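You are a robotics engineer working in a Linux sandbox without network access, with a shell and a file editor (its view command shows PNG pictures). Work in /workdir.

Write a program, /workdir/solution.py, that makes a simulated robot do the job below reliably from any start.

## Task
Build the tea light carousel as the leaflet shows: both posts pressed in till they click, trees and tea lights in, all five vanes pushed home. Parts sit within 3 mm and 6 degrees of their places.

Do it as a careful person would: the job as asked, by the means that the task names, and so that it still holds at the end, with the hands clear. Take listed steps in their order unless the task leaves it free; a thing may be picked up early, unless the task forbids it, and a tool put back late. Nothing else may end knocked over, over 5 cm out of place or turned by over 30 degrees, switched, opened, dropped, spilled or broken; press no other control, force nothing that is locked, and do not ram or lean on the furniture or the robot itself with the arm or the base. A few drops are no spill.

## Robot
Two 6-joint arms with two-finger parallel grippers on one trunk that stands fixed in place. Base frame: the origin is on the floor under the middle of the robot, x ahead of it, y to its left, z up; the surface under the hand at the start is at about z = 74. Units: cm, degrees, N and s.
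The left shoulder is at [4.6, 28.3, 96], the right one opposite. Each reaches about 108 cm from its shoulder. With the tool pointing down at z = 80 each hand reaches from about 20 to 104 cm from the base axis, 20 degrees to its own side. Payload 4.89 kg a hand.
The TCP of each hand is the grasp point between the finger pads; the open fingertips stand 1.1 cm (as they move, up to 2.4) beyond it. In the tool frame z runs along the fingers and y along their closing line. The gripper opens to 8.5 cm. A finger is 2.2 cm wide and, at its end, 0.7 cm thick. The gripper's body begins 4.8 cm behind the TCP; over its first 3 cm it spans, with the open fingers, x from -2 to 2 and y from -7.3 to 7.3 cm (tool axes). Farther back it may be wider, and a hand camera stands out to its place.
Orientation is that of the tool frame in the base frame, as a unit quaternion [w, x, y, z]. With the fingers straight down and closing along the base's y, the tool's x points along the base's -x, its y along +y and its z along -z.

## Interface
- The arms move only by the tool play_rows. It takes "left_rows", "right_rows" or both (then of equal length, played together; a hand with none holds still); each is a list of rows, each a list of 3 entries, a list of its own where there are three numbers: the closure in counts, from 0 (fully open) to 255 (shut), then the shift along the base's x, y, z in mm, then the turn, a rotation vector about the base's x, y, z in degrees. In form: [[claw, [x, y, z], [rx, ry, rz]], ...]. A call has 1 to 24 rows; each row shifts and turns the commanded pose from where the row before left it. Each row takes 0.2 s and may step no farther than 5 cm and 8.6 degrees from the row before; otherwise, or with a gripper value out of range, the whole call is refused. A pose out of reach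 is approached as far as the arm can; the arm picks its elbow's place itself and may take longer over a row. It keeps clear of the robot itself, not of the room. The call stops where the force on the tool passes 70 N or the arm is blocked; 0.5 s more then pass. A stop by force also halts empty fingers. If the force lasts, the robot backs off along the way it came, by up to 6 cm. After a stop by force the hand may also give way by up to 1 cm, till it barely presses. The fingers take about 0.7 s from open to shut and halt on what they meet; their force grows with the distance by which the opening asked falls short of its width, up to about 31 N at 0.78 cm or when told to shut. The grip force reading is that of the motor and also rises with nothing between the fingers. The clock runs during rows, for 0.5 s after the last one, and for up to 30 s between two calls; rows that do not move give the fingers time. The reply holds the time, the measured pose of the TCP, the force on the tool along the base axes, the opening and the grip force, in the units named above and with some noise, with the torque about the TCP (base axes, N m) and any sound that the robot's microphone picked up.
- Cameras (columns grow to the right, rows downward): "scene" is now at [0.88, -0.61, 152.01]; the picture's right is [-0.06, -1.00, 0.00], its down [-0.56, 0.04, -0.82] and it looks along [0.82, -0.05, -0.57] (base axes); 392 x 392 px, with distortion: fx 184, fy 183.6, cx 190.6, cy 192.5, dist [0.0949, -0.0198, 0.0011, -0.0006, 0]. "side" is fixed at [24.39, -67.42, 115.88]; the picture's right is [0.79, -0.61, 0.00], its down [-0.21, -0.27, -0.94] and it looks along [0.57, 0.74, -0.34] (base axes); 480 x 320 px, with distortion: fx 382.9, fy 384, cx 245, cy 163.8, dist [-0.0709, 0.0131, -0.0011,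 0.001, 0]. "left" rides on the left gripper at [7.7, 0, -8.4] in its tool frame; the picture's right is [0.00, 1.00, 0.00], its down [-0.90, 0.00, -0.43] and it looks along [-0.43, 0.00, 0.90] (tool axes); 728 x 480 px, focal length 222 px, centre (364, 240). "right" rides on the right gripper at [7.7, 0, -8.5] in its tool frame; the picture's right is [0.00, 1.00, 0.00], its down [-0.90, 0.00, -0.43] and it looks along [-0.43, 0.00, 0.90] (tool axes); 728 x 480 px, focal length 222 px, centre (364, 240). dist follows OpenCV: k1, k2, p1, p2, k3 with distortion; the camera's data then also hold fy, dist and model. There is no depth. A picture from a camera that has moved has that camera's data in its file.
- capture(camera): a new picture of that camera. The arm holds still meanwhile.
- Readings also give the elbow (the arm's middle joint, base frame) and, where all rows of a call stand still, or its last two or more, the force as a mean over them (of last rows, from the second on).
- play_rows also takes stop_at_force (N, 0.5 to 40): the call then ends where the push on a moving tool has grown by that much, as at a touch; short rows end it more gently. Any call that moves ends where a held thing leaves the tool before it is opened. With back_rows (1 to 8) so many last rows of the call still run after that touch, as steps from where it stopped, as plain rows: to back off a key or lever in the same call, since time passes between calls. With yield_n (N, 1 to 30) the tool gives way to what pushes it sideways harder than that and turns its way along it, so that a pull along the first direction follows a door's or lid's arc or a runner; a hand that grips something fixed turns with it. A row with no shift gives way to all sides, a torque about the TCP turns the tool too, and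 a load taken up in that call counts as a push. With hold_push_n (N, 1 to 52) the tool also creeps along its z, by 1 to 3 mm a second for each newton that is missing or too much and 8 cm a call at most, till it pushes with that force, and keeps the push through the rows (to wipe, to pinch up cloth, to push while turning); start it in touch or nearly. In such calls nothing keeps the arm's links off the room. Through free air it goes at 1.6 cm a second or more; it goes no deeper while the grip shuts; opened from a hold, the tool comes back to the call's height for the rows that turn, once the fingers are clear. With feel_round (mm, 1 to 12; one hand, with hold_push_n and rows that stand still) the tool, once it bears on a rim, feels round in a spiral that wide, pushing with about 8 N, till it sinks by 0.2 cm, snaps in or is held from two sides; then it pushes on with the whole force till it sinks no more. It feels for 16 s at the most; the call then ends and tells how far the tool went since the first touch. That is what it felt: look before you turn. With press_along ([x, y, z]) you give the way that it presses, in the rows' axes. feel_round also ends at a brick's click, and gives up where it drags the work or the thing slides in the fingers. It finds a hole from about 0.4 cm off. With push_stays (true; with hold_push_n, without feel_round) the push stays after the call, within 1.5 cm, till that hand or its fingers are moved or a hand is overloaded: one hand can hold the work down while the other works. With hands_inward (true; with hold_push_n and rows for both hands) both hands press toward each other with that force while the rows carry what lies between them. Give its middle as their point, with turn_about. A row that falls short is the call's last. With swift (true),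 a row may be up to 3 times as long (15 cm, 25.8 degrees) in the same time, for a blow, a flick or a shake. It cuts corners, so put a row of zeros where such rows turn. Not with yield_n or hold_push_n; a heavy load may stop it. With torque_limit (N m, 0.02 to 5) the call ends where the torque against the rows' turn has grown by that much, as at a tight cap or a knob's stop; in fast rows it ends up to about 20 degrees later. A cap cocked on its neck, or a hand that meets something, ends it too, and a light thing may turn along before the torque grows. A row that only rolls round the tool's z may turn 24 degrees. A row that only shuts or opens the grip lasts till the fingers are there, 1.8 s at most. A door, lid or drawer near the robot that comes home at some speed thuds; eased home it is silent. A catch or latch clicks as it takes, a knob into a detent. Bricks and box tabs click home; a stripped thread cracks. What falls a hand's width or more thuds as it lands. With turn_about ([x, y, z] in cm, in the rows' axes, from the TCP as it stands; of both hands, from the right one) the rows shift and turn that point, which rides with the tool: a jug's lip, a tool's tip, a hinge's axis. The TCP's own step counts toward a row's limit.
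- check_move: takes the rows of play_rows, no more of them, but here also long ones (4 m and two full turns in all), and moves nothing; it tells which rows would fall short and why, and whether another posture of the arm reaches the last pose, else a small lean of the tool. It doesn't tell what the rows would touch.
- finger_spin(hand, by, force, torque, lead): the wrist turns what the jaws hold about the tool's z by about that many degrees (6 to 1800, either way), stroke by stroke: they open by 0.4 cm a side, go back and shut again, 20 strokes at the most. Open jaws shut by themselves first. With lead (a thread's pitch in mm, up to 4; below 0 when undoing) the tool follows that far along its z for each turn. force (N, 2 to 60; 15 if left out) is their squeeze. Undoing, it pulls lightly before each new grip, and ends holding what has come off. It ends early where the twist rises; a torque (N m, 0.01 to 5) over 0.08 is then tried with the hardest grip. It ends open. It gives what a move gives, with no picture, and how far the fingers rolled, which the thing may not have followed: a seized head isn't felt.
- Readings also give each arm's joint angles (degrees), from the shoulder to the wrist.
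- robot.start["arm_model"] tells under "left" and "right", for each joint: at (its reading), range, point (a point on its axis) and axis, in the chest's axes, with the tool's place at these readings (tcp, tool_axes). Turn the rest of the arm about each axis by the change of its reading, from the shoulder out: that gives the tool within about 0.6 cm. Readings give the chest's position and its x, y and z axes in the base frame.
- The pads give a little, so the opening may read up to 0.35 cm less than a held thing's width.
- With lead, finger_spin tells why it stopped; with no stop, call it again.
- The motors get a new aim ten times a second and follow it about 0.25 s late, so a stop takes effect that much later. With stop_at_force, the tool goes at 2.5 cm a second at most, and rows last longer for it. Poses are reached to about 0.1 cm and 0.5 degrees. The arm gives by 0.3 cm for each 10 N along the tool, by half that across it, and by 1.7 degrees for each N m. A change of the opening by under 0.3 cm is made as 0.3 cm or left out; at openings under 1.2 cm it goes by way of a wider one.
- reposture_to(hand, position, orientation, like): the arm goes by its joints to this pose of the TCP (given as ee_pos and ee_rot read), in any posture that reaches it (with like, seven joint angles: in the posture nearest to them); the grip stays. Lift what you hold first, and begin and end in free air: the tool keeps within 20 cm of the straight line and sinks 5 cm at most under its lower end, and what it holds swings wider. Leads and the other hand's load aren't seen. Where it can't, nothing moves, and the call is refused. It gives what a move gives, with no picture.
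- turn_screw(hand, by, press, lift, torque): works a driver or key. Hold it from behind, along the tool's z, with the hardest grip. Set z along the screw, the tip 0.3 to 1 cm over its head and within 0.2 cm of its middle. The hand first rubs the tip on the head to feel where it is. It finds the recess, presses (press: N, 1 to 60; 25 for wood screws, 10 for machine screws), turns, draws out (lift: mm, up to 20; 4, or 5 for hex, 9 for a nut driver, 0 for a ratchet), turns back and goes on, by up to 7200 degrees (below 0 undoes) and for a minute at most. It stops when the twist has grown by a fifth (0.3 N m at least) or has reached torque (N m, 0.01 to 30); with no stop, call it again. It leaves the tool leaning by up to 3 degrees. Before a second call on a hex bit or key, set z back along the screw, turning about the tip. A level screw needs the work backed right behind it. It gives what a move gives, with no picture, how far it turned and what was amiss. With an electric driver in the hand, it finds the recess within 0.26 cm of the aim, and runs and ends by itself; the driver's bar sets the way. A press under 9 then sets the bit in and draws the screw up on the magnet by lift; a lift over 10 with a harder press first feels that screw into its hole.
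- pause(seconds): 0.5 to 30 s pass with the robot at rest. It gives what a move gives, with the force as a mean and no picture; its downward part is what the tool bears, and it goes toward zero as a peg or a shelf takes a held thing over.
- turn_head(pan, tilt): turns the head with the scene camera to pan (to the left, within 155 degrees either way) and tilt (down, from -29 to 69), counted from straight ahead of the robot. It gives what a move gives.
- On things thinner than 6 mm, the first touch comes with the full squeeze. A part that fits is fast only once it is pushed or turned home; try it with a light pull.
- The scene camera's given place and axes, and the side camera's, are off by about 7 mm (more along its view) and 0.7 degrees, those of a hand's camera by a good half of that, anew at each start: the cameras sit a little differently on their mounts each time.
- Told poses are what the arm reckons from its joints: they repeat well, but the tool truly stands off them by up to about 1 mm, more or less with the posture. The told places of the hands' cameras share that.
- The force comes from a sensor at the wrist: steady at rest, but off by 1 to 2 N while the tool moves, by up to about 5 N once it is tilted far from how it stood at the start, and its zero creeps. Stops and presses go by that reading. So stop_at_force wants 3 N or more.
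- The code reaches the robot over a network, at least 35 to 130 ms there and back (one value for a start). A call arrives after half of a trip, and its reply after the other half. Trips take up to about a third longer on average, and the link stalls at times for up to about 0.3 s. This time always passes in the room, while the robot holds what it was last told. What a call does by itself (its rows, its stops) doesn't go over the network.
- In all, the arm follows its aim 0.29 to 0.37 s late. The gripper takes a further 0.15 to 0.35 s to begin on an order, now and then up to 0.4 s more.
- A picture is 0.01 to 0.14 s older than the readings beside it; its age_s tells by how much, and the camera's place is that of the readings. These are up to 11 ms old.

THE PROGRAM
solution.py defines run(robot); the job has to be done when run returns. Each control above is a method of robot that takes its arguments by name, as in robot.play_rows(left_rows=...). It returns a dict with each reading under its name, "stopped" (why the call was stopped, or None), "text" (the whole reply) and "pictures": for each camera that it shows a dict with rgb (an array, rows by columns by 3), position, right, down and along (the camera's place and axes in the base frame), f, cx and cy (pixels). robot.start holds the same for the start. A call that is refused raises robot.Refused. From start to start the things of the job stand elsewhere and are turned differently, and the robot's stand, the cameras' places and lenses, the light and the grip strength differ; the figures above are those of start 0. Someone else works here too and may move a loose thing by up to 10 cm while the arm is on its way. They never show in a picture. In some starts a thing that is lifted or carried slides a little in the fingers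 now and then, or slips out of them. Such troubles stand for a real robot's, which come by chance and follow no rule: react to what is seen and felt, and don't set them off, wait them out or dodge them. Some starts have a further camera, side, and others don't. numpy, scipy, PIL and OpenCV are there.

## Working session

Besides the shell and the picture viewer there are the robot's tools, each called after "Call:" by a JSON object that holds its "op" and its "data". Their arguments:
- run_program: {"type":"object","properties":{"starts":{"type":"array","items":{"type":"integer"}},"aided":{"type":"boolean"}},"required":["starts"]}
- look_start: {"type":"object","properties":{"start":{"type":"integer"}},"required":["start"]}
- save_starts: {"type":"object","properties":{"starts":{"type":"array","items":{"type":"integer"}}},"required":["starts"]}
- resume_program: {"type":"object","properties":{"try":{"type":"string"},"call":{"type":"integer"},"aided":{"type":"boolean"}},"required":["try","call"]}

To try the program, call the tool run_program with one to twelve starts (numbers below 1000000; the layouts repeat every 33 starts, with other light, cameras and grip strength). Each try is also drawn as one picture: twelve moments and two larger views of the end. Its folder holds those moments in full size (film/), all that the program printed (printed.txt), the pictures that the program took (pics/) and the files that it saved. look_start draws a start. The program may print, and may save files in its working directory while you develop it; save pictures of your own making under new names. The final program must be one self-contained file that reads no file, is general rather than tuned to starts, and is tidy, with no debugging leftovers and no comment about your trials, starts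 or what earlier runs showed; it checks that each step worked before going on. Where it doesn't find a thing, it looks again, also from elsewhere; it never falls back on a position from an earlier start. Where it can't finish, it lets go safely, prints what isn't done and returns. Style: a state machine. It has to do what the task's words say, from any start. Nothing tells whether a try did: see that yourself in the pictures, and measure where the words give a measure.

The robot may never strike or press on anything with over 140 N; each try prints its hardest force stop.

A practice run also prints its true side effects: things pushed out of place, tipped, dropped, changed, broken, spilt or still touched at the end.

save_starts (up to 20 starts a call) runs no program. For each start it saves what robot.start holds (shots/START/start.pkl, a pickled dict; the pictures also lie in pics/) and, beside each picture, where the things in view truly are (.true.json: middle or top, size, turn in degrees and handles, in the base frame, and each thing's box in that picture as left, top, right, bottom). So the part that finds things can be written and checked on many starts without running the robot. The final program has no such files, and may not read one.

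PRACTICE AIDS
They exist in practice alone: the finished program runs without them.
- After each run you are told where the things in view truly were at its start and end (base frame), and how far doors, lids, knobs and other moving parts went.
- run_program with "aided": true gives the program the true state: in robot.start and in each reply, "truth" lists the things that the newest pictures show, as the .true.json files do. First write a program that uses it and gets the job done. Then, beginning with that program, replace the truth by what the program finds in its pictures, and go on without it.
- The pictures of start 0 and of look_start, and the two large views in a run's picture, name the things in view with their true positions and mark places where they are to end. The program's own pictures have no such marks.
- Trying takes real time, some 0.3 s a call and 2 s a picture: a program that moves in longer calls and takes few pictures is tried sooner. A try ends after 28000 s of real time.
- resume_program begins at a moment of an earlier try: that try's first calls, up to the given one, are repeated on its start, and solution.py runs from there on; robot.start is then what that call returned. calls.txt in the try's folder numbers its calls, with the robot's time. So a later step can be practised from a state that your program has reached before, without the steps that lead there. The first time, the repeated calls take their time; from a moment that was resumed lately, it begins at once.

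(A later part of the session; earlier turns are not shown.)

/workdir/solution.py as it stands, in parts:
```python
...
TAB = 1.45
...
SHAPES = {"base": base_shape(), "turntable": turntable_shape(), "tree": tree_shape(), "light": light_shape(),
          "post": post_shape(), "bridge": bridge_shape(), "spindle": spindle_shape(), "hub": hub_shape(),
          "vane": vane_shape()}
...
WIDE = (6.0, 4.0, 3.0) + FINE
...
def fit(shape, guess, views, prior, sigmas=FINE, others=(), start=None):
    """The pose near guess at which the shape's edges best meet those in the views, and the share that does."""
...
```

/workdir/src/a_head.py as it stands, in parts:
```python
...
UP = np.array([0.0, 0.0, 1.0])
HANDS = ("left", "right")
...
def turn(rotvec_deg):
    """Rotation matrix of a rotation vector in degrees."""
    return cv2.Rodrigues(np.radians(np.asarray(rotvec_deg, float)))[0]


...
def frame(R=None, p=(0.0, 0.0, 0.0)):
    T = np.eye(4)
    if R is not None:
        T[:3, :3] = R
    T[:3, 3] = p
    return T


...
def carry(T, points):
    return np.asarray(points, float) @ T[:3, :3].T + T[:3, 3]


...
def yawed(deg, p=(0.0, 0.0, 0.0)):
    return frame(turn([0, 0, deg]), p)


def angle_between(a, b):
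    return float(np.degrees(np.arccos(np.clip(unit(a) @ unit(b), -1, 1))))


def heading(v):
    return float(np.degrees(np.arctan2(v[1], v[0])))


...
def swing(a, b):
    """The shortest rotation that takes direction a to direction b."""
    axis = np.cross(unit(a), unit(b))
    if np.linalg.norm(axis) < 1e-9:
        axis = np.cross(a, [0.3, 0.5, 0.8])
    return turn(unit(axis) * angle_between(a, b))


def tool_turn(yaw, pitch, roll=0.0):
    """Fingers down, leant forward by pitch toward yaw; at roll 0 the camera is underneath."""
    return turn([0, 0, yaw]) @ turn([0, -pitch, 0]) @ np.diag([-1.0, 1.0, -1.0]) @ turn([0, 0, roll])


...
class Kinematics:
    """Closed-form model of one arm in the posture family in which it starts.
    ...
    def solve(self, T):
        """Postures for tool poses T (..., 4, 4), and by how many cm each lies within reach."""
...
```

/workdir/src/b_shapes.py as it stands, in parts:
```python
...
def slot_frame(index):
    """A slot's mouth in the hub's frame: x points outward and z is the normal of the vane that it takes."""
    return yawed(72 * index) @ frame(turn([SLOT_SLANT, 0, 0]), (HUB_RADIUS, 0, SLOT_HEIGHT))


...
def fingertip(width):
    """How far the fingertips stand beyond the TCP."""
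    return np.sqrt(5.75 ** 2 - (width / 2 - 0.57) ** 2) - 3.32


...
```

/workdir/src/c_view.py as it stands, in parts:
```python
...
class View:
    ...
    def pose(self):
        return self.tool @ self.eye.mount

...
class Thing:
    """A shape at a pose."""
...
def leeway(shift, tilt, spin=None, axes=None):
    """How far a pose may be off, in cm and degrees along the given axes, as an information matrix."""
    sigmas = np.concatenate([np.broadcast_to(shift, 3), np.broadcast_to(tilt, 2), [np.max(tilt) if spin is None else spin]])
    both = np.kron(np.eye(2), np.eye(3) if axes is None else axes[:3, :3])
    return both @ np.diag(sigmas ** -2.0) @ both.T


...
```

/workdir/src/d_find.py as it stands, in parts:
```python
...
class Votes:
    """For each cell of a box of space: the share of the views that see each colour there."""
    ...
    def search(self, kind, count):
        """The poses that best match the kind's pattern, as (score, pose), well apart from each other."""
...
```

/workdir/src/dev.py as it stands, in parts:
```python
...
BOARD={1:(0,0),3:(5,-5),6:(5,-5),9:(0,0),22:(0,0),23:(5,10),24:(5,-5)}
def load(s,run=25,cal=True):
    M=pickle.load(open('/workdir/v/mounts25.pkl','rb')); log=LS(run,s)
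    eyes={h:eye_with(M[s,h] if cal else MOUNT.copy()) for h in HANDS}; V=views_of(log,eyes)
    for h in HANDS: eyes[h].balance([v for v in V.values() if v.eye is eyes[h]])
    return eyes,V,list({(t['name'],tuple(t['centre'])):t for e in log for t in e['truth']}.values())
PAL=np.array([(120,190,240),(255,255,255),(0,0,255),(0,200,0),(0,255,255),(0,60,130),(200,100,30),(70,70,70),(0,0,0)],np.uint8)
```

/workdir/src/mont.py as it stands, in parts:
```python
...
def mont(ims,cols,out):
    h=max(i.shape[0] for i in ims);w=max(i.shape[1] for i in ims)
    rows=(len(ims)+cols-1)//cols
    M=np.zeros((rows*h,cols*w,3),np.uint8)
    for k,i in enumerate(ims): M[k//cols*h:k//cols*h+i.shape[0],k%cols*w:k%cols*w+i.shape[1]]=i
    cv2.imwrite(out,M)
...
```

```bash
cd /workdir; cat src/x_lib3.py; cat src/mont.py; cat src/e8.py
```

```text
import pickle,os
np.set_printoptions(suppress=True,linewidth=200,precision=2)
NOM=frame(turn([0,-25.5,0])@turn([0,0,90]),[7.68,0,-8.39])
EYES={h:Eye(NOM@frame(turn(m[3:]),m[:3])) for h,m in (('left',[-0.184,0.145,-0.964,-0.161,-0.081,-0.363]),('right',[0.241,-0.134,0.092,-0.03,0.205,0.227]))}
BASE={'left':frame(None,[83.912,0.034,76.92]),'right':frame(None,[83.83,0.035,76.824])}
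def quat_matrix(q): return Rotation.from_quat([q[1],q[2],q[3],q[0]]).as_matrix()
def short(r,h):
    return '%s t%.1f p%s f%s tq%s w%.2f g%.1f stop=%s'%(h[0],r['time'],r[h+'_ee_pos'],r[h+'_force'],r[h+'_torque'],r[h+'_width'],r[h+'_grip_force'],r['stopped'])
STD=('time','left_','right_','chest','head','left joints','right joints')
def extra(r): return ' | '.join(l for l in r['text'].split('\n') if not l.startswith(STD))
def pp(T): return '%s rot %s tilt %.1f'%(T[:3,3].round(2),turn_of(T[:3,:3]).round(1),angle_between(T[:3,2],UP))
def claw_for(w): return int(np.clip(round((8.51-w)/0.0333),0,255))
Z=[0,0,0]
class A:
    def __init__(s,robot,claw=None):
        s.r=robot; s.last=robot.start; s.claw=claw or {'left':0,'right':0}; s.log=[]; s.v=False; s.n=0; s.truth=robot.start.get('truth')
        start=robot.start if 'arm_model' in robot.start else pickle.load(open('/workdir/shots/0/start.pkl','rb'))
        s.k={h:Kinematics(start,h) for h in HANDS}
        if 'left_ee_pos' not in s.last: s.last=robot.pause(seconds=0.5); s.n+=1
        s.aim={h:s.pose(h) for h in HANDS}
    def pose(s,h): return frame(quat_matrix(s.last[h+'_ee_rot']),s.last[h+'_ee_pos'])
    def say(s,h,*a): print('#%d'%s.n,*a,short(s.last,h),extra(s.last))
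    def rows(s,h,rows,**k):
        for i in range(0,len(rows),24):
            s.last=s.r.play_rows(**{h+'_rows':rows[i:i+24]},**k); s.n+=1
            for c,d,w in rows[i:i+24]: s.aim[h]=frame(turn(w)@s.aim[h][:3,:3],s.aim[h][:3,3]+np.array(d)/10)
            if s.v or extra(s.last) or s.last['stopped'] or k: s.say(h,'   ',k)
            if s.last['stopped'] or k: s.aim[h]=s.pose(h)
            if s.last['stopped']: break
        return s.last
    def torows(s,h,Ts,step=4.5):
        rows=[];T0=s.aim[h]
        for T in Ts:
            d=T[:3,3]-T0[:3,3]; w=turn_of(T[:3,:3]@T0[:3,:3].T)
            n=int(max(1,np.ceil(np.linalg.norm(d)/step),np.ceil(np.linalg.norm(w)/8.4)))
            rows+=[[s.claw[h],list(d*10/n),list(w/n)]]*n; T0=T
        return rows
    def line(s,h,T,step=4.5,still=1,**k): return s.rows(h,s.torows(h,[T],step)+[[s.claw[h],Z,Z]]*(0 if k else still),**k)
    def jpath(s,h,T0,T1):
        q0,_=s.k[h].solve(T0); q1,m=s.k[h].solve(T1)
        if m<0: print('UNREACHABLE',m,T1[:3,3],q1)
        n=int(max(1,np.ceil(np.linalg.norm(T1[:3,3]-T0[:3,3])/4),np.ceil(np.abs(q1-q0)[3:].sum()/8)))
        return list(s.k[h].place(q0+(q1-q0)*np.linspace(0,1,n+1)[1:,None])[0])[:-1]+[T1]
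    def go(s,h,T,over=None,still=1):
        T0=s.aim[h]; P=[]
        if over:
            a=shifted(T0,[0,0,max(0,over-T0[2,3])]); b=shifted(T,[0,0,max(0,over-T[2,3])])
            P=[a]+s.jpath(h,a,b)+[T]
        else: P=s.jpath(h,T0,T)
        s.rows(h,s.torows(h,P)+[[s.claw[h],Z,Z]]*still)
        e=s.pose(h)[:3,3]-T[:3,3]
        if np.linalg.norm(e)>0.15:
            print('   off by',e); s.aim[h]=s.pose(h); s.line(h,T)
    def rel(s,h,d,**k): return s.line(h,shifted(s.aim[h],d),**k)
    def grip(s,h,c,n=2):
        s.claw[h]=c; return s.rows(h,[[c,Z,Z]]*n)
    def snap(s,h,name):
        r=s.r.capture(camera=h); p=r['pictures'][h]; s.n+=1; s.truth=r.get('truth')
        s.log.append(dict(name=name,hand=h,pic=p,read={k:v for k,v in s.last.items() if k not in('pictures',)},truth=r.get('truth')))
        return View(p,EYES[h],s.pose(h),s.last[h+'_width'])
    def tr(s,word):
        for t in s.truth or []:
            if word in t['name']: print('   TRUE',t['name'],t['centre'],t.get('yaw'),t.get('tilt'),t.get('foot_top_z'))
    def save(s): pickle.dump(s.log,open('log.pkl','wb'))
    def lookpose(s,target,R,dist,up=14,side=0):
        a=np.radians(25.5-up); d=R@unit([-np.sin(a),np.tan(np.radians(side)),np.cos(a)])
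        return frame(R,np.array(target)-dist*d-R@NOM[:3,3])
    def locate(s,h,kind,guess,looks,name,prior=None,over=None):
        vs=[]; th=Thing(kind,guess)
        for i,(yaw,pitch,roll,dist) in enumerate(looks):
            s.go(h,s.lookpose(th.middle,tool_turn(yaw,pitch,roll),dist),over=over); vs.append(s.snap(h,name+str(i)))
        T,sup=fit(SHAPES[kind],guess,vs,leeway(0.5,10) if prior is None else prior,WIDE)
        print('#%d'%s.n,'located',name,pp(T),'mid',Thing(kind,T).middle,'support %.2f'%sup); s.tr(kind)
        return T
def upright_grasp(P,az,pitch,roll,low,width,behind=0.3):
    """tool pose: the pad's lowest corner at height low (object frame), behind the axis"""
    z=P[:3,2]; F=frame(swing(UP,z),P[:3,3])
    R=tool_turn(az,pitch,roll); f=np.array([np.cos(np.radians(az)),np.sin(np.radians(az)),0]); p=np.radians(pitch)
    corner=UP*low-f*behind
    tip=corner+PAD_HALF*(np.cos(p)*f+np.sin(p)*UP)
    return F@frame(R,tip-fingertip(width)*R[:,2])
def pick(a,h,kind,P,az,pitch,roll,low,width,name,over=88,lift=3,behind=0.3,claw=255,extra_open=1.8):
    G=upright_grasp(P,az,pitch,roll,low,width,behind)
    a.claw[h]=claw_for(width+extra_open)
    a.go(h,shifted(G,P[:3,2]*lift),over=over); a.line(h,G,step=1.5); a.say(h,'at'); a.snap(h,name+'_pre')
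    a.grip(h,claw); a.say(h,'gripped'); v=a.snap(h,name+'_grip')
    a.rel(h,P[:3,2]*lift,step=1); a.say(h,'lifted'); v=a.snap(h,name+'_lift')
    H=inverse(G)@P
    T,sup=fit(SHAPES[kind],v.tool@H,[v],leeway(0.1,2,0.1)); print('in hand',sup,pp(inverse(v.tool@H)@T)); a.tr(kind)
    if a.last[h+'_width']<0.2: raise SystemExit('lost')
    return inverse(v.tool)@T
def goal_for(H,goal,az):
    return min((goal@yawed(y) for y in range(0,360,2)),key=lambda g:abs(wrap(heading((g@inverse(H))[:3,2])-az)))
def put(a,h,kind,H,goal,depth,name,over=88,force=4,release=True,up=4):
    T=shifted(goal@inverse(H),[0,0,depth+0.4])
    a.go(h,shifted(T,[0,0,1.5]),over=over); a.line(h,T); v=a.snap(h,name+'_over')
    P,sup=fit(SHAPES[kind],v.tool@H,[v],leeway(0.1,2,0.1)); print('over',sup,pp(P),'goal',pp(goal)); a.tr(kind)
    a.rel(h,[0,0,-depth-0.8],step=0.15,stop_at_force=force); v=a.snap(h,name+'_down'); a.tr(kind); a.tr('base'); a.tr('turntable')
    print('expected', pp(v.tool@H))
    if release:
        a.grip(h,claw_for(a.last[h+'_width']+1.0)); a.say(h,'open'); a.snap(h,name+'_open'); a.tr(kind)
        a.rel(h,[0,0,up])
def calib(a):
    C=np.array([83.9,0,77])
    for h,sg in (('right',1),('left',-1)):
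        EYES[h].mount=NOM.copy(); vs=[]
        for i,(yaw,pitch,roll,dist,up) in enumerate([(0,10,0,20,20),(20,45,0,16,14),(-20,35,0,17,18),(25,25,70,19,18),(25,35,150,19,14)]):
            a.go(h,a.lookpose(C,tool_turn(sg*yaw,pitch,sg*roll),dist,up),over=92 if h=='left' else 88); vs.append(a.snap(h,'cal%s%d'%(h[0],i)))
        b=Thing('base',frame(None,[83.9,0,76.87])); print(h,calibrate(EYES[h],[b],vs),pp(b.pose),pp(inverse(NOM)@EYES[h].mount)); BASE[h]=b.pose
        a.go(h,frame(tool_turn(0,20),[66,-28*sg,96]),over=96)
    pickle.dump(({h:EYES[h].mount for h in HANDS},BASE),open('cal.pkl','wb'))
def loadcal(p):
    m,b=pickle.load(open(p,'rb')); BASE.update(b)
    for h in HANDS: EYES[h].mount=m[h]
def run(robot):
    a=A(robot,dict(CLAW))
    try: job(a)
    except SystemExit as e: print(e)
    finally: a.save()
CLAW={'left':0,'right':0}
def vane_grasp(P,roll=180,at=5.9,pitch=0,depth=0.55):
    R=tool_turn(0,pitch,roll); return P@frame(R,np.array([at,0,-depth])-fingertip(3.5)*R[:,2])
def pick_vane(a,h,P,name,roll=180,at=5.9,pitch=0,over=84):
    G=vane_grasp(P,roll,at,pitch); a.claw[h]=claw_for(5.0)
    a.go(h,shifted(G,[0,0,3]),over=over); a.line(h,G,step=1.5); a.snap(h,name+'_pre')
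    a.grip(h,255); a.say(h,'gripped'); a.rel(h,[0,0,3],step=1); v=a.snap(h,name+'_lift'); H=inverse(G)@P
    T,sup=fit(SHAPES['vane'],v.tool@H,[v],leeway(0.1,2,2)); print('in hand',sup,pp(inverse(v.tool@H)@T))
    return inverse(v.tool)@T
def high(a):
    for t in a.truth:
        if t['centre'][2]>85 or t['name'][-4:] in('base','able'): print('      ',t['name'][9:],t['centre'],t.get('yaw'),t.get('tilt'),end='')
    print()
import sys,pickle,cv2,numpy as np
def mont(ims,cols,out):
    h=max(i.shape[0] for i in ims);w=max(i.shape[1] for i in ims)
    rows=(len(ims)+cols-1)//cols
    M=np.zeros((rows*h,cols*w,3),np.uint8)
    for k,i in enumerate(ims): M[k//cols*h:k//cols*h+i.shape[0],k%cols*w:k%cols*w+i.shape[1]]=i
    cv2.imwrite(out,M)
def crop(e,box=None,s=1,flip=False):
    im=e['pic']['rgb'][:,:,::-1]
    if box: im=im[box[1]:box[3],box[0]:box[2]]
    if flip: im=im[::-1,::-1]
    im=cv2.resize(np.ascontiguousarray(im),None,fx=s,fy=s,interpolation=cv2.INTER_CUBIC if s>=1 else cv2.INTER_AREA)
    cv2.putText(im,e['name'],(3,14),0,0.5,(0,255,255),1)
    return im
def L(run): 
    import glob
    return pickle.load(open(glob.glob('/workdir/runs/%03d_*/log.pkl'%run)[0],'rb'))
def LS(run,start): return pickle.load(open('/workdir/runs/%03d_start%d/log.pkl'%(run,start),'rb'))

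CLAW={'left':0,'right':0}
def job(a):
    for h,sg in (('left',1),('right',-1)): a.go(h,frame(tool_turn(0,10),[52,40*sg,104]),still=0)
    r=a.r.capture(camera='scene'); a.log.append(dict(name='scene',pic=r['pictures']['scene'],truth=r['truth']))
    tr=r['truth']+a.r.start['truth']
    posts=[t['centre'] for t in tr if 'post' in t['name']]; dx=posts[0][0]-90.4; dy=max(p[1] for p in posts)-33
    dx=5*round(dx/5); dy=5*round(dy/5); c=np.array([80.4+dx,dy,74.9]); print(c)
    for h,sg in (('left',1),('right',-1)):
        EYES[h].mount=NOM.copy()
        for i,(x,y) in enumerate([(-15,37),(0,33),(0,17),(-15,21),(-15,5),(0,3)]):
            R=tool_turn(-10*sg,15); a.go(h,frame(R,c+[x,y*sg,30]-R@NOM[:3,3]),still=2); a.snap(h,'s%s%d'%(h[0],i))
        C=c+[3.5,0,2.1]
        for i,(yaw,pitch,roll,dist,up) in enumerate([(0,10,0,20,20),(20,45,0,16,14),(-20,35,0,17,18),(25,25,70,19,18),(25,35,150,19,14)]):
            a.go(h,a.lookpose(C,tool_turn(-sg*yaw,pitch,-sg*roll),dist,up),over=92 if h=='left' else 88,still=2); a.snap(h,'cal%s%d'%(h[0],i))
        a.go(h,frame(tool_turn(0,10),[52,40*sg,104]),over=96,still=0)
```

```bash
cd /workdir; cat src/e2.py src/e3.py src/e5.py src/e6.py; ls runs/025_start1 runs/025_start1/pics | head -60
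```

```text
def run(robot):
    a=A(robot); h='right'
    try: job(a,h)
    except SystemExit as e: print(e)
def near(a,word,p):
    c=[t for t in a.truth if word in t['name']]
    return min(c,key=lambda t:np.linalg.norm(np.array(t['centre'])-p))
def job(a,h):
    a.say=lambda *x:None
    word,width,half='hub',5.2,1.0
    a.truth=[t for t in a.r.start['truth']]
    p=np.array(near(a,word,[68,-15,75])['centre']); res=''
    for i in range(14):
        low,pitch=(0.15,20) if i%2 else (0.9,25)
        P=frame(None,p-[0,0,half]); G=upright_grasp(P,15,pitch,0,low,width)
        a.claw[h]=claw_for(width+1.2)
        a.go(h,shifted(G,[0,0,3]),over=82,still=0); a.line(h,G,step=1.5); a.grip(h,255)
        rel0=p-a.pose(h)[:3,3]; t0=a.last['time']
        r=a.rows(h,a.torows(h,[shifted(G,d) for d in ([0,0,3],[-3,-3,4],[0,0,4],[-3,-3,4],[0,0,4],[0,0,3])],1.5))
        lost=bool(r['stopped']); a.snap(h,'m'); t=near(a,word,p); d=np.array(t['centre'])-a.pose(h)[:3,3]-rel0
        if lost or np.abs(d).max()>0.2 or t['tilt']>2: res+=' [%d low %.2f d%s tilt %d w%.2f %s t0 %.0f]'%(i,low,d.round(1),t['tilt'],r[h+'_width'],(r['stopped'] or '')[:18],t0)
        else: res+=' .'
        if not lost: a.rel(h,[0,0,-3.2],step=0.4,stop_at_force=4)
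        a.grip(h,0,1); a.rel(h,[0,0,4],still=0); a.snap(h,'s'); t=near(a,word,p); p=np.array(t['centre'])
        if t['tilt']>5: res+=str(t); break
    print(res)

CLAW={'left':255,'right':255}
def job(a):
    loadcal('/workdir/runs/013_start33/cal.pkl'); h='left'
    hub=np.array([83.72,-0.1,92.38])
    R=tool_turn(-80,30); f=np.array([np.cos(np.radians(-80)),np.sin(np.radians(-80)),0]); p=np.radians(30)
    front=hub+[0,0,1.2]-f*2.6
    tip=front-PAD_HALF*(np.cos(p)*f+np.sin(p)*UP)
    T=frame(R,tip-fingertip(0)*R[:,2])
    a.go(h,shifted(T,-f*2+UP*2),over=100); a.line(h,shifted(T,-f*0.3)); a.say(h,'backstop'); a.snap(h,'back'); high(a)
    for k in range(14):
        s=1.5 if k<12 else 0
        a.last=a.r.play_rows(left_rows=[[255,[0,-s,0],Z],[255,Z,Z],[255,Z,Z]],right_rows=[[255,[0,s,0],Z],[255,Z,Z],[255,Z,Z]]); a.n+=1
        a.say('left',k); a.say('right',k); a.snap('right','push%d'%k); high(a)
        if 'snap' in a.last['text']: break
    a.snap(h,'back2')

CLAW={'left':165,'right':0}
def job(a):
    loadcal('/workdir/runs/013_start33/cal.pkl'); h='right'
    HB,P=pickle.load(open('/workdir/runs/016_start33/st.pkl','rb')); print(pp(HB),pp(P))
    C=np.array([78.7,-24.5,75.72])
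    for i,(yaw,pitch,roll,dist,up) in enumerate([(0,0,0,14,14),(0,0,180,14,14),(0,0,90,14,14),(0,0,-90,14,14),(0,35,0,13,25),(50,35,0,13,25),(-50,30,0,14,25),(0,30,160,15,0),(60,35,160,15,0)]):
        T=a.lookpose(C,tool_turn(yaw,pitch,roll),dist,up)
        if T[2,3]<80: T=a.lookpose(C,tool_turn(yaw,pitch,roll),dist+2,up)
        print(i,T[:3,3],a.k[h].solve(T))
        a.go(h,T,over=84); a.snap(h,'vane%d'%i)
    C=HB[:3,3]+[0,0,1]
    for i,(yaw,pitch,roll,dist,up) in enumerate([(0,40,0,15,25),(40,40,0,15,25),(80,40,0,15,25),(30,65,0,14,25),(70,65,0,14,25),(10,75,0,14,25),(30,40,160,16,0),(70,45,160,16,0)]):
        T=a.lookpose(C,tool_turn(yaw,pitch,roll),dist,up)
        print(i,T[:3,3],a.k[h].solve(T))
        if a.k[h].solve(T)[1]>0: a.go(h,T,over=100); a.snap(h,'hub%d'%i)

CLAW={'left':165,'right':0}
def hubtruth(a):
    t={x['name'].split()[-1]:x for x in a.truth if x['centre'][2]>85 or 'base' in x['name']}
    return t
def job(a):
    loadcal('/workdir/runs/013_start33/cal.pkl'); h='right'
    HB=yawed(-161.7,[83.71,-0.1,92.40]); P=yawed(0,[74.583,-24.545,75.785])
    G=vane_grasp(P,170*0+180); 
    H=pick_vane(a,h,P,'v')
    slot=HB@slot_frame(1); out=slot[:3,0]; T=slot@inverse(H)
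    a.go(h,shifted(T,out*3),over=97); v=a.snap(h,'far')
    a.line(h,shifted(T,out*0.6)); H0=H
    for dy,dz in [(0,0),(0,.06),(0,-.06),(0,.12),(0,-.12),(0,.18),(0,-.18),(.12,0),(-.12,0),(.25,0),(-.25,0),(0,0.25),(0,-0.25)]:
        for it in range(2):
            v=a.snap(h,'near')
            Q,sup=fit(SHAPES['vane'],v.tool@H0,[v],leeway((0.1,0.03,0.1),(0.5,1),1,axes=v.tool@H0))
            Q2,sup2=fit(SHAPES['hub'],frame(HB[:3,:3],[*HB[:2,3],92.40]),[v],leeway((0.2,0.2,0.02),1.5,4),WIDE[2:],others=[Thing('vane',Q)])
            HB=Q2; slot=Q2@slot_frame(1); out=slot[:3,0]; D=inverse(slot)@Q
            if it==1: break
            T=slot@frame(None,[0,dy,dz])@inverse(Q)@v.tool; T=T@inverse(v.tool)@a.aim[h]
            a.line(h,shifted(T,out*1.2),still=0); a.line(h,shifted(T,out*0.3))
        H=inverse(v.tool)@Q; t0=hubtruth(a)
        a.rows(h,[[255,list(out*-1.0),Z]]*9+[[255,Z,Z]]); v=a.snap(h,'in'); t=hubtruth(a); E=inverse(slot)@v.tool@H
        print((dy,dz),'sup %.2f %.2f'%(sup,sup2),'inhand',(inverse(H0)@H)[:3,3],'est',D[:3,3],turn_of(D[:3,:3]).round(1),'end',E[:3,3],'hub moved',np.array(t['hub']['centre'])-t0['hub']['centre'],t['hub']['yaw']-t0['hub']['yaw'],t['hub']['tilt'],'gap %.1f'%np.linalg.norm(np.array(t['hub']['centre'])-t['vane']['centre']),a.last[h+'_force'])
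        a.rows(h,[[255,list(out*2.0),Z]]*6+[[255,Z,Z]])
runs/025_start1:
calls.txt
film
film.png
log.pkl
pics
printed.txt
solution.py

runs/025_start1/pics:
000_left.json
000_left.png
000_right.json
000_right.png
000_scene.json
000_scene.png
000_side.json
000_side.png
003_scene.json
003_scene.png
005_left.json
005_left.png
007_left.json
007_left.png
010_left.json
010_left.png
012_left.json
012_left.png
014_left.json
014_left.png
017_left.json
017_left.png
019_left.json
019_left.png
022_left.json
022_left.png
024_left.json
024_left.png
027_left.json
027_left.png
029_left.json
029_left.png
034_right.json
034_right.png
037_right.json
037_right.png
039_right.json
039_right.png
041_right.json
041_right.png
044_right.json
044_right.png
046_right.json
046_right.png
048_right.json
048_right.png
051_right.json
051_right.png
053_right.json
053_right.png
```

View /workdir/start0/pics/000_side.png

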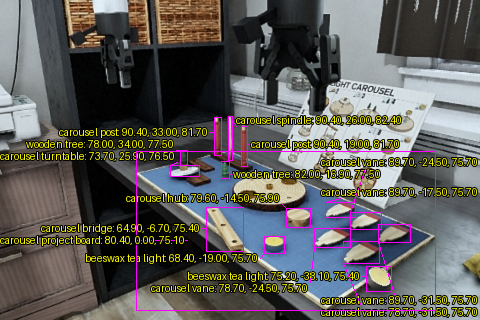

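```bash
cd /workdir; cat > src/t_lay.py <<'EOF'
import json,glob,numpy as np
for s in range(32):
    T={}
    for f in glob.glob('shots/%d/pics/*.true.json'%s):
        j=json.load(open(f))
        j=j if isinstance(j,list) else j.get('things',j)
        for t in j: T[(t['name'],tuple(t['centre']))]=t
    T=list(T.values())
    if s==0: print(T[0]); print({t['name'] for t in T})
    b=[t for t in T if 'board' in t['name']]
    c=np.array(b[0]['centre']) if b else None
    o='%d b(%.0f,%.0f)'%(s,c[0]-80.4,c[1])
    for w,l in (('turntable','T'),('tree','t'),('light','l'),('bridge','B'),('hub','H')):
        for t in T:
            if w in t['name']:
                p=np.array(t['centre'])-c
                o+=' %s(%.0f,%.0f%s%s)'%(l,p[0],p[1],' y%.0f'%t['yaw'] if w=='bridge' else '',' /%d'%t['tilt'] if t['tilt']>2 else '')
    print(o)
EOF
python src/t_lay.py
```

```text
{'name': 'carousel turntable', 'centre': [73.7, 25.9, 76.5], 'size': [8.3, 8.3, 3.2], 'yaw': 100.0, 'tilt': 13, 'foot_top_z': [73.8, 79.2], 'box': [357, 253, 398, 290]}
{'wooden tree', 'carousel turntable', 'carousel spindle', 'carousel post', 'carousel hub', 'carousel vane', 'carousel project board', 'carousel bridge', 'beeswax tea light'}
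0 b(0,0) T(-7,26 /13) t(-2,34) t(2,17) l(-12,-19) l(-5,-38 /19) B(-16,-7 y-107) H(-1,-14)Traceback (most recent call last):
  File "/workdir/src/t_lay.py", line 12, in <module>
    o='%d b(%.0f,%.0f)'%(s,c[0]-80.4,c[1])
                           ~^^^
TypeError: 'NoneType' object is not subscriptable
```

```bash
cd /workdir; cat > /tmp/a.py <<'EOF'
exec(open('/workdir/src/dev.py').read())
eyes,V,tr=load(23)
ims=[]
for n in ('sl1','sl3','sr1','sr4'):
    ims.append(V[n].rgb[:,:,::-1].astype(np.uint8))
mont(ims,2,'/workdir/v/a.png')
EOF
python /tmp/a.py
```

```text
(no output)
```

View /workdir/v/a.png

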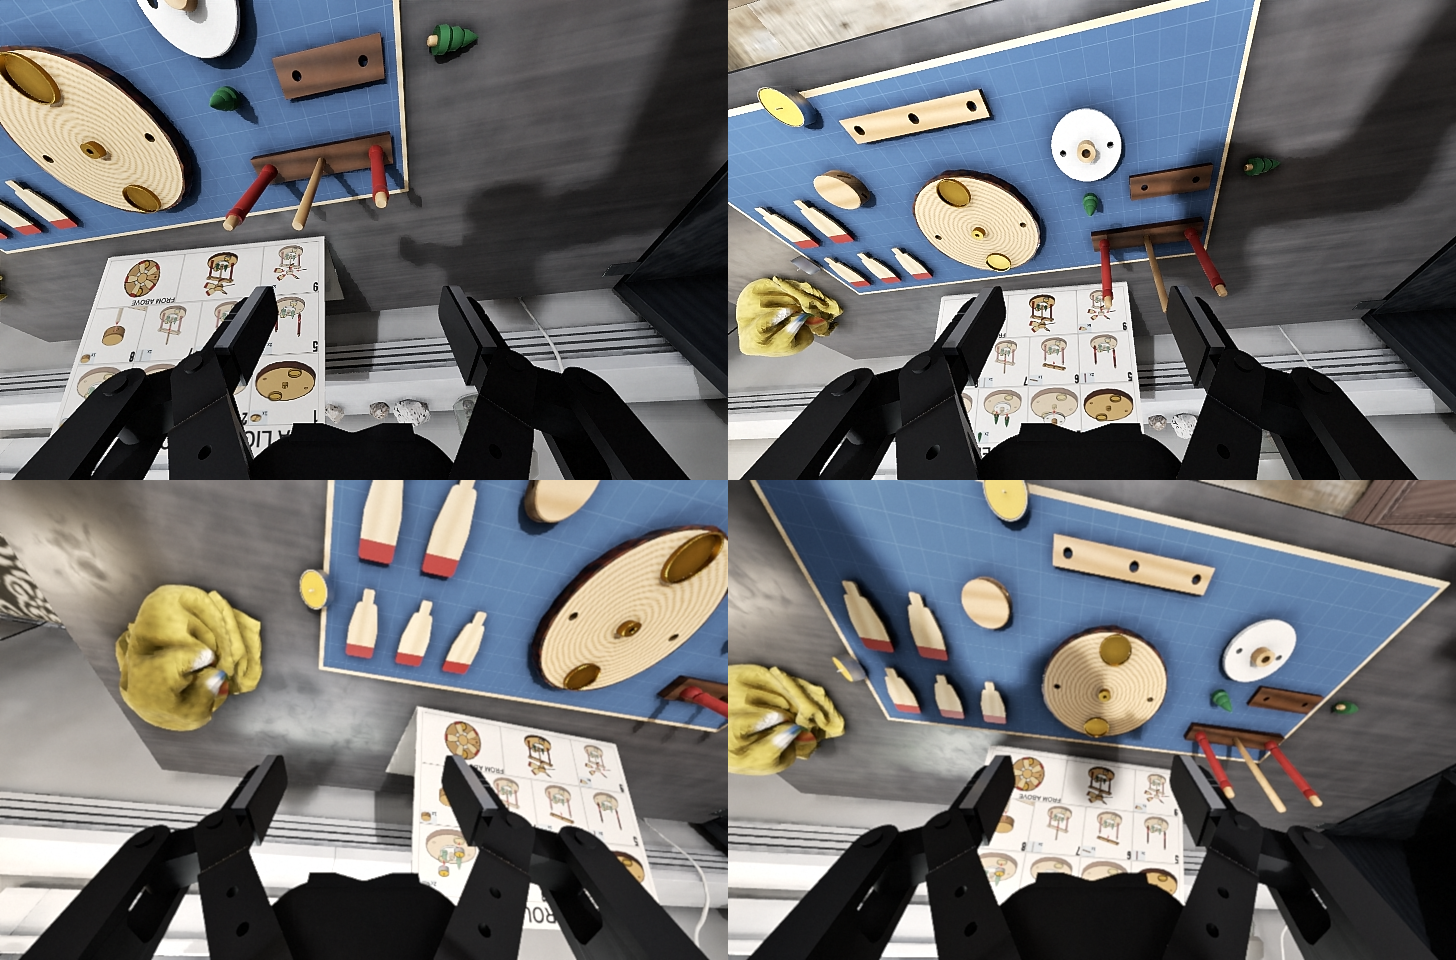

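```bash
cd /workdir; python - <<'EOF'
import re
s=open('src/t_lay.py').read()
s=s.replace("c=np.array(b[0]['centre']) if b else None","ps=[t['centre'] for t in T if 'post' in t['name']]; vs=[t['centre'] for t in T if 'vane' in t['name']]\n    c=np.array([ps[0][0]-10,max(p[1] for p in ps)-33,75]) if len(ps)==2 else np.array([max(v[0] for v in vs)-9.3,min(v[1] for v in vs)+31.5,75])")
s=s.replace("    if s==0: print(T[0]); print({t['name'] for t in T})\n","")
open('src/t_lay.py','w').write(s)
EOF
python src/t_lay.py
```

```text
0 b(0,0) T(-7,26 /13) t(-2,34) t(2,17) l(-12,-19) l(-5,-38 /19) B(-16,-7 y-107) H(-1,-14)
1 b(0,0) T(-8,26) t(5,44 /99) t(1,17) l(-9,-18) l(-6,-38 /24) B(-18,7 y-84 /18) H(0,-16)
2 b(0,0) T(0,15 /13) t(9,37) t(-3,26) l(-9,-10) l(-12,-31) B(-15,10 y108) H(-2,-15)
3 b(5,-5) T(2,17) t(4,41 /99) t(-6,28) l(-16,-32) l(1,-37 /30) B(-16,5 y-92) H(-3,-14)
4 b(0,-5) T(-6,19) t(-7,33) t(2,20) l(-16,-22) l(12,-39) B(-15,-6 y76) H(-0,-18)
5 b(0,-10) T(-1,16 /13) t(6,35) t(-7,28) l(-9,-15) l(-0,-39 /15) B(-13,4 y80) H(-1,-14)
6 b(5,-5) T(-3,21 /5) t(-8,37) t(-5,28 /99) l(-17,-23) l(2,-39 /16) B(-18,16 y94 /22) H(-2,-16)
7 b(0,10) T(-0,17 /5) t(17,36) t(-7,26) l(-18,0 /19) l(-12,-34) B(-12,-4 y-85) H(-1,-14)
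8 b(0,0) T(-6,19) t(14,36) t(3,21) l(-16,-15) l(-15,-26) B(-14,-2 y-99) H(-2,-16)
9 b(0,0) T(-3,18 /6) t(-4,35) t(-4,27) l(-18,-25 /23) l(11,-38 /19) B(-15,11 y89) H(-1,-15)
10 b(5,-10) T(1,17) t(-6,36) t(-8,27) l(-15,-18) l(-14,-34) B(-12,0 y-90) H(-5,-14)
11 b(0,5) T(3,19) t(4,36) t(-5,25) l(-9,-18) l(3,-39) B(-16,5 y-79) H(-2,-16)
12 b(0,0) T(0,16 /13) t(-10,34) t(-6,26) l(-12,-19) l(-13,-35) B(-14,-1 y-73) H(-6,-14)
13 b(0,0) T(-7,26 /13) t(-3,36) t(-2,15) l(-15,-21) l(-10,-28) B(-16,5 y89) H(-2,-16)
14 b(0,0) T(-6,19) t(-7,35) t(-3,26) l(-11,-16) l(5,-40) B(-14,8 y94) H(1,-14)
15 b(5,-5) T(0,16 /13) t(-9,33) t(-5,27) l(-16,-18) l(-8,-38 /18) B(-12,0 y-90) H(0,-17)
16 b(0,0) T(-6,19) t(-3,36) t(-6,28) l(-16,-13) l(-15,-35) B(-17,6 y-81) H(-2,-16)
17 b(0,0) T(2,18) t(-10,32) t(-8,28) l(-16,-27) l(-13,-33) B(-18,-1 y-96 /18) H(-7,-18)
18 b(0,10) T(3,18) t(-2,43 /99) t(-7,28) l(-13,-16) l(-0,-39) B(-12,0 y-90) H(-5,-15)
19 b(0,5) T(-6,19) t(-4,34) t(-2,27) l(-18,-8 /19) l(-15,-28) B(-12,0 y-90) H(-6,-17)
20 b(0,0) T(-6,19) t(15,35) t(2,20 /99) l(-15,12) l(-13,-34) B(-12,-7 y108) H(0,-17)
21 b(0,5) T(-6,19) t(3,38) t(2,19) l(-18,-2 /22) l(-12,-34) B(-12,0 y-90) H(1,-15)
22 b(0,0) T(-6,19) t(-2,34) t(-5,27) l(-13,-11) l(-13,-22) B(-17,15 y-80 /19) H(20,-34)
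23 b(5,10) T(-6,19) t(1,42 /99) t(2,18) l(-16,-13) l(6,-38 /29) B(-12,0 y-90) H(-6,-16)
24 b(5,-5) T(-6,19) t(-2,34) t(6,28 /80) l(-16,-32) l(-2,-38 /20) B(-16,-3 y-95) H(-2,-14)
25 b(0,0) T(2,17) t(-4,42 /99) t(-2,27) l(-11,-21) l(-15,-36) B(-14,3 y-72) H(-3,-18)
26 b(0,0) T(3,16) t(-4,32) t(-2,26) l(-17,-33) l(-10,-37) B(-12,0 y-90) H(-1,-18)
27 b(0,5) T(-7,23 /13) t(-9,32) t(3,16) l(-18,-8 /25) l(-11,-24) B(-17,17 y87) H(-4,-16)
28 b(0,0) T(-6,19) t(0,38) t(-4,27) l(-9,-18) l(-5,-39) B(-14,4 y90) H(-2,-16)
29 b(0,0) T(-6,27) t(-5,39 /99) t(3,18) l(-18,-18 /20) l(-9,-31) B(-18,7 y-83 /18) H(-2,-14)
30 b(0,0) T(-6,19) t(-7,32) t(-4,26) l(-16,-15) l(-6,-38 /24) B(-17,3 y81) H(-2,-16)
31 b(0,0) T(2,16) t(14,34) t(-3,28) l(-16,-31) l(9,-37) B(-16,-4 y86) H(-2,-16)
```

```bash
cd /workdir; cat > /tmp/a.py <<'EOF'
exec(open('/workdir/src/dev.py').read())
st=pickle.load(open('/workdir/shots/0/start.pkl','rb'))
K={h:Kinematics(st,h) for h in HANDS}
print({k:np.round(v,2) for k,v in vars(K['right']).items()}, K['left'].offset)
def vane_grasp(roll=180,at=5.9,pitch=0,depth=0.55):
    R=tool_turn(0,pitch,roll); return frame(R,np.array([at,0,-depth])-fingertip(3.5)*R[:,2])
azs=np.arange(-180,181,15)
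print(' '*24,' '.join('%4d'%a for a in azs))
for dx,dy in ((0,0),(5,10),(5,-10)):
  for h in HANDS:
    for roll,pitch in ((180,0),(0,0)):
        m=[K[h].solve(yawed(a,[83.9+dx,dy,92.4])@slot_frame(0)@frame(None,[-TAB+0.5,0,0])@vane_grasp(roll,pitch=pitch))[1] for a in azs]
        print('%2d %3d %5s roll%3d p%3d'%(dx,dy,h,roll,pitch),' '.join('%4.0f'%x if x>0 else '   .' for x in m))
EOF
python /tmp/a.py; grep -h -o "the commanded pose now lies.\{0,140\}" runs/*/printed.txt | head -3;  grep -h -o "stop=[a-zA-Z].\{0,60\}" runs/*/printed.txt | grep -v None | sed 's/[0-9.]\+/N/g' | sort | uniq -c | sort -rn | head
```

```text
{'shoulder': array([  5.98, -42.  ,  96.  ]), 'upper': np.float64(42.5), 'fore': np.float64(39.2), 'link': np.float64(9.99), 'offset': np.float64(13.4), 'tool': np.float64(24.21)} -13.403079174794945
                         -180 -165 -150 -135 -120 -105  -90  -75  -60  -45  -30  -15    0   15   30   45   60   75   90  105  120  135  150  165  180
 0   0  left roll180 p  0    9   10   11   13   14   12    8    5    1    .    .    .    .    .    .    .    .    .    .    .    .    2    7    9    9
 0   0  left roll  0 p  0    1    6   11   13   14   12    8    5    1    .    .    .    .    .    .    .    .    .    .    .    .    2    4    .    1
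 0   0 right roll180 p  0    .    4    8    9   10   12   14   15   14   11    8    4    0    .    .    .    .    .    .    .    .    .    .    .    .
 0   0 right roll  0 p  0    .    2    .    3    8   12   14   15   14   11    8    4    0    .    .    .    .    .    .    .    .    .    .    .    .
 5  10  left roll180 p  0    9    9   10   12   14   13   10    6    2    .    .    .    .    .    .    .    .    .    .    .    .    .    4    9    9
 5  10  left roll  0 p  0    .    4    8   12   14   13   10    6    2    .    .    .    .    .    .    .    .    .    .    .    .    .    4    1    .
 5  10 right roll180 p  0    .    .    .    2    5    7    7    7    5    3    .    .    .    .    .    .    .    .    .    .    .    .    .    .    .
 5  10 right roll  0 p  0    .    .    .    2    5    7    7    7    5    3    .    .    .    .    .    .    .    .    .    .    .    .    .    .    .
 5 -10  left roll180 p  0    5    7    7    6    4    2    .    .    .    .    .    .    .    .    .    .    .    .    .    .    .    .    .    3    5
 5 -10  left roll  0 p  0    3    7    7    6    4    2    .    .    .    .    .    .    .    .    .    .    .    .    .    .    .    .    .    .    3
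 5 -10 right roll180 p  0    2    6    9    9   11   13   15   14   12    9    6    2    .    .    .    .    .    .    .    .    .    .    .    .    2
 5 -10 right roll  0 p  0    2    .    1    5   10   13   15   14   12    9    6    2    .    .    .    .    .    .    .    .    .    .    .    .    2
the commanded pose now lies on the row's line, as far along as the tool got stopped in row 12 (left hand): the force on the tool changed by as much as was asked; the c
the commanded pose now lies on the row's line, as far along as the tool got stopped in row 12 (left hand): the force on the tool changed by as much as was asked; the c
the commanded pose now lies on the row's line, as far along as the tool got stopped in row 10 (left hand): the force on the tool changed by as much as was asked; the c
      7 stop=stopped in row N (left hand): the force on the tool changed 
      2 stop=stopped in row N (right hand): the held thing left the tool; 
      2 stop=stopped in row N (right hand): the force on the tool changed 
      2 stop=stopped in row N (left hand): the held thing left the tool; t
      1 stop=stopped in row N (right hand): the force on the tool changed
```

```bash
cd /workdir; cat > /tmp/a.py <<'EOF'
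exec(open('/workdir/src/dev.py').read())
ims=[]
for s in (1,23,6):
    dx,dy=BOARD[s]; eyes,V,tr=load(s); vs=[v for n,v in V.items() if n[0]=='s']
    c=np.array([80.4+dx,dy,74.9]); votes=Votes(vs,c-[34,62,0.9],c+[38,62,28])
    S=votes.shares; occ=(1-S[BLUE]-S[DULL]>0.8)&(votes.seen>=3)
    occ=ndimage.binary_opening(occ,np.ones((3,3,3)))
    lab,n=ndimage.label(occ); keep=np.unique(lab[:,:,0:4]); occ=np.isin(lab,keep[keep>0])
    h=np.where(occ.any(2),occ.shape[2]-np.argmax(occ[:,:,::-1],2),0)*0.4
    a=cv2.applyColorMap(np.clip(h*9,0,255).astype(np.uint8),cv2.COLORMAP_TURBO)
    b=PAL[np.argmax(S[:,:,:,0],0)]*(S[:,:,:,0].max(0)[...,None]>0.7)
    b2=PAL[np.argmax(S[:,:,:,5],0)]*(S[:,:,:,5].max(0)[...,None]>0.6)
    ims+=[cv2.resize(x[::-1,::-1].astype(np.uint8),None,fx=1.6,fy=1.6,interpolation=0) for x in (a,b,b2)]
mont(ims,3,'/workdir/v/a.png')
EOF
python /tmp/a.py
```

```text
(no output)
```

View /workdir/v/a.png

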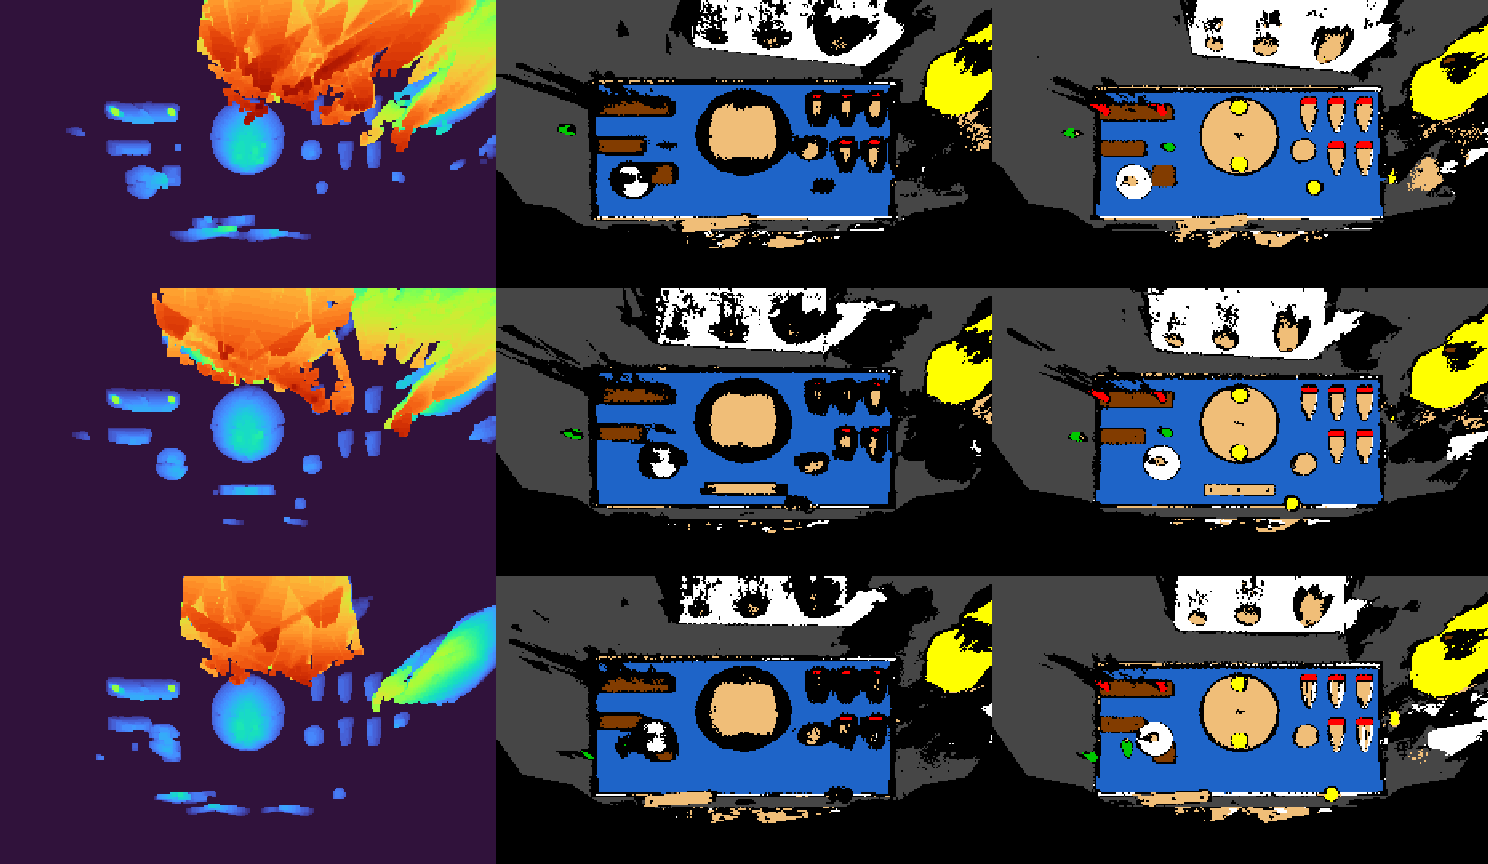

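```bash
cd /workdir; cat > src/d2.py <<'EOF'


LYING = {"tree": 99.0, "post": 90.0, "spindle": 90.0}
SPINS = {"turntable": range(0, 180, 20), "hub": range(0, 72, 12)}


def likely_poses(kind, pose):
    """The pose itself, and those that its colours can be mistaken for."""
    anchor, axis = PATTERNS[kind].anchor * [kind != "turntable", 1, 1], pose[:3, 2]
    axes = [UP] if angle_between(axis, UP) > 4 else []
    if kind in LYING and angle_between(axis, UP) > 15:
        axes += [turn([0, 0, heading(axis) + side]) @ turn([0, LYING[kind], 0]) @ UP for side in (0, 180)]
    turns = [swing(axis, other) @ pose[:3, :3] for other in axes]
    return [pose] + [frame(R, carry(pose, anchor) - R @ anchor) for R in turns]


def settle(kind, rough, views, others):
    """Fits a roughly known part to the views; gives its pose and the share of its edges that are seen there."""
    shape = SHAPES[kind]
    centre = frame(None, Thing(kind, rough).centre)
    prior = leeway(0.7, 12.0)
    best = max((fit(shape, pose, views, prior, WIDE[1:], others) for pose in likely_poses(kind, rough)), key=lambda f: f[1])
    if kind in SPINS:
        spun = (best[0] @ yawed(spin) for spin in SPINS[kind])
        best = max((fit(shape, pose, views, leeway(0.1, 2.0, 10.0, pose), WIDE[2:], others) for pose in spun), key=lambda f: f[1])
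    return best
EOF
cat > /tmp/a.py <<'EOF'
exec(open('/workdir/src/dev.py').read()); exec(open('/workdir/src/d2.py').read())
N=dict(base=1,turntable=1,tree=2,light=2,post=2,spindle=1,bridge=1,hub=1,vane=5)
for s in map(int,sys.argv[1:]):
    dx,dy=BOARD[s]; eyes,V,tr=load(s); vs=[v for n,v in V.items() if n[0]=='s']
    c=np.array([80.4+dx,dy,74.9]); votes=Votes(vs,c-[26,52,1.1],c+[28,52,20]); print(s)
    for k in N:
        t=time.time(); f=votes.search(k,N[k]+2); out=''
        for sc,T in f:
            near=sorted(vs,key=lambda v:np.linalg.norm(v.pose[:3,3]-T[:3,3]))[:5]
            T,sup=settle(k,T,near,[])
            m=Thing(k,T).middle; c=[x for x in tr if k in x['name'] and np.linalg.norm(m-x['centre'])<2.5]
            out+=' %.2f/%.2f'%(sc,sup)+('(e%.1f t%.0f/%d)'%(np.linalg.norm(m-c[0]['centre']),angle_between(T[:3,2],UP),c[0]['tilt']) if c else str(m.round().astype(int)))
        print('  ',k,'%.0fs'%(time.time()-t),out)
EOF
python /tmp/a.py 1 24
```

```text
1
   base 1s  0.98/0.81(e0.1 t0/0) 0.36/0.22[78  0 76] 0.36/0.18[90 -1 76]
   turntable 7s  0.91/0.79(e0.1 t0/0) 0.66/0.79(e0.1 t0/0) 0.61/0.32[105 -49  94]
   tree 3s  0.74/0.51(e0.8 t116/99) 0.73/0.70(e0.1 t1/0) 0.65/0.43(e1.5 t132/99) 0.52/0.70(e0.1 t1/0)
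   light 1s  1.00/0.91(e0.2 t4/0) 0.98/0.64[91  0 77] 0.94/0.58[77  0 77] 0.81/0.85(e0.2 t24/24)
   post 3s  0.70/0.80(e0.1 t0/0) 0.70/0.76(e0.1 t0/0) 0.65/0.46[ 92 -29  78] 0.62/0.46[ 93 -24  77]
   spindle 6s  0.83/0.65[71 37 75] 0.82/0.41[64 21 85] 0.82/0.76[ 97 -17  75]
   bridge 6s  0.84/0.80(e0.1 t19/18) 0.80/0.24[107  -8  94] 0.77/0.25[107 -10  94]
   hub 5s  0.83/0.75(e0.1 t2/0) 0.68/0.42[ 90 -32  75] 0.68/0.38[ 79 -24  75]
   vane 3s  1.00/0.89(e0.1 t1/0) 1.00/0.89(e0.1 t1/0) 0.99/0.89(e0.1 t3/0) 0.99/0.89(e0.1 t4/0) 0.97/0.90(e0.1 t4/0) 0.59/0.89(e0.1 t4/0) 0.56/0.90(e0.1 t3/0)
24
   base 1s  0.95/0.79(e0.2 t0/0) 0.35/0.15[83 -4 76] 0.34/0.19[95 -4 76]
   turntable 7s  0.89/0.81(e0.2 t0/0) 0.67/0.08[ 99 -53  94] 0.61/0.81(e0.2 t0/0)
   tree 2s  0.80/0.84(e0.2 t81/80) 0.72/0.75(e0.2 t0/0) 0.58/0.75(e0.2 t0/0) 0.52/0.50(e2.2 t96/0)
   light 1s  1.00/0.81(e0.2 t5/0) 0.97/0.55[82 -5 76] 0.89/0.57[96 -5 77] 0.75/0.31[ 96 -56  75]
   post 3s  0.69/0.82(e0.2 t0/0) 0.69/0.83(e0.2 t0/0) 0.66/0.33[ 97 -34  78] 0.65/0.66(e2.0 t1/0)
   spindle 5s  0.75/0.74(e0.3 t0/0) 0.65/0.66[69 15 75] 0.64/0.74[69 12 75]
   bridge 5s  0.93/0.75(e0.1 t1/0) 0.86/0.75(e0.1 t1/0) 0.80/0.41(e2.0 t4/0)
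   hub 3s  0.84/0.70(e0.1 t3/0) 0.64/0.20[108  -7  94] 0.63/0.39[110 -10  77]
   vane 1s  0.93/0.88(e0.2 t0/0) 0.92/0.85(e0.2 t1/0) 0.83/0.87(e0.2 t1/0) 0.76/0.84(e0.2 t0/0) 0.71/0.87(e0.2 t1/0) 0.61/0.88(e0.2 t0/0) 0.55/0.85(e0.2 t1/0)
```

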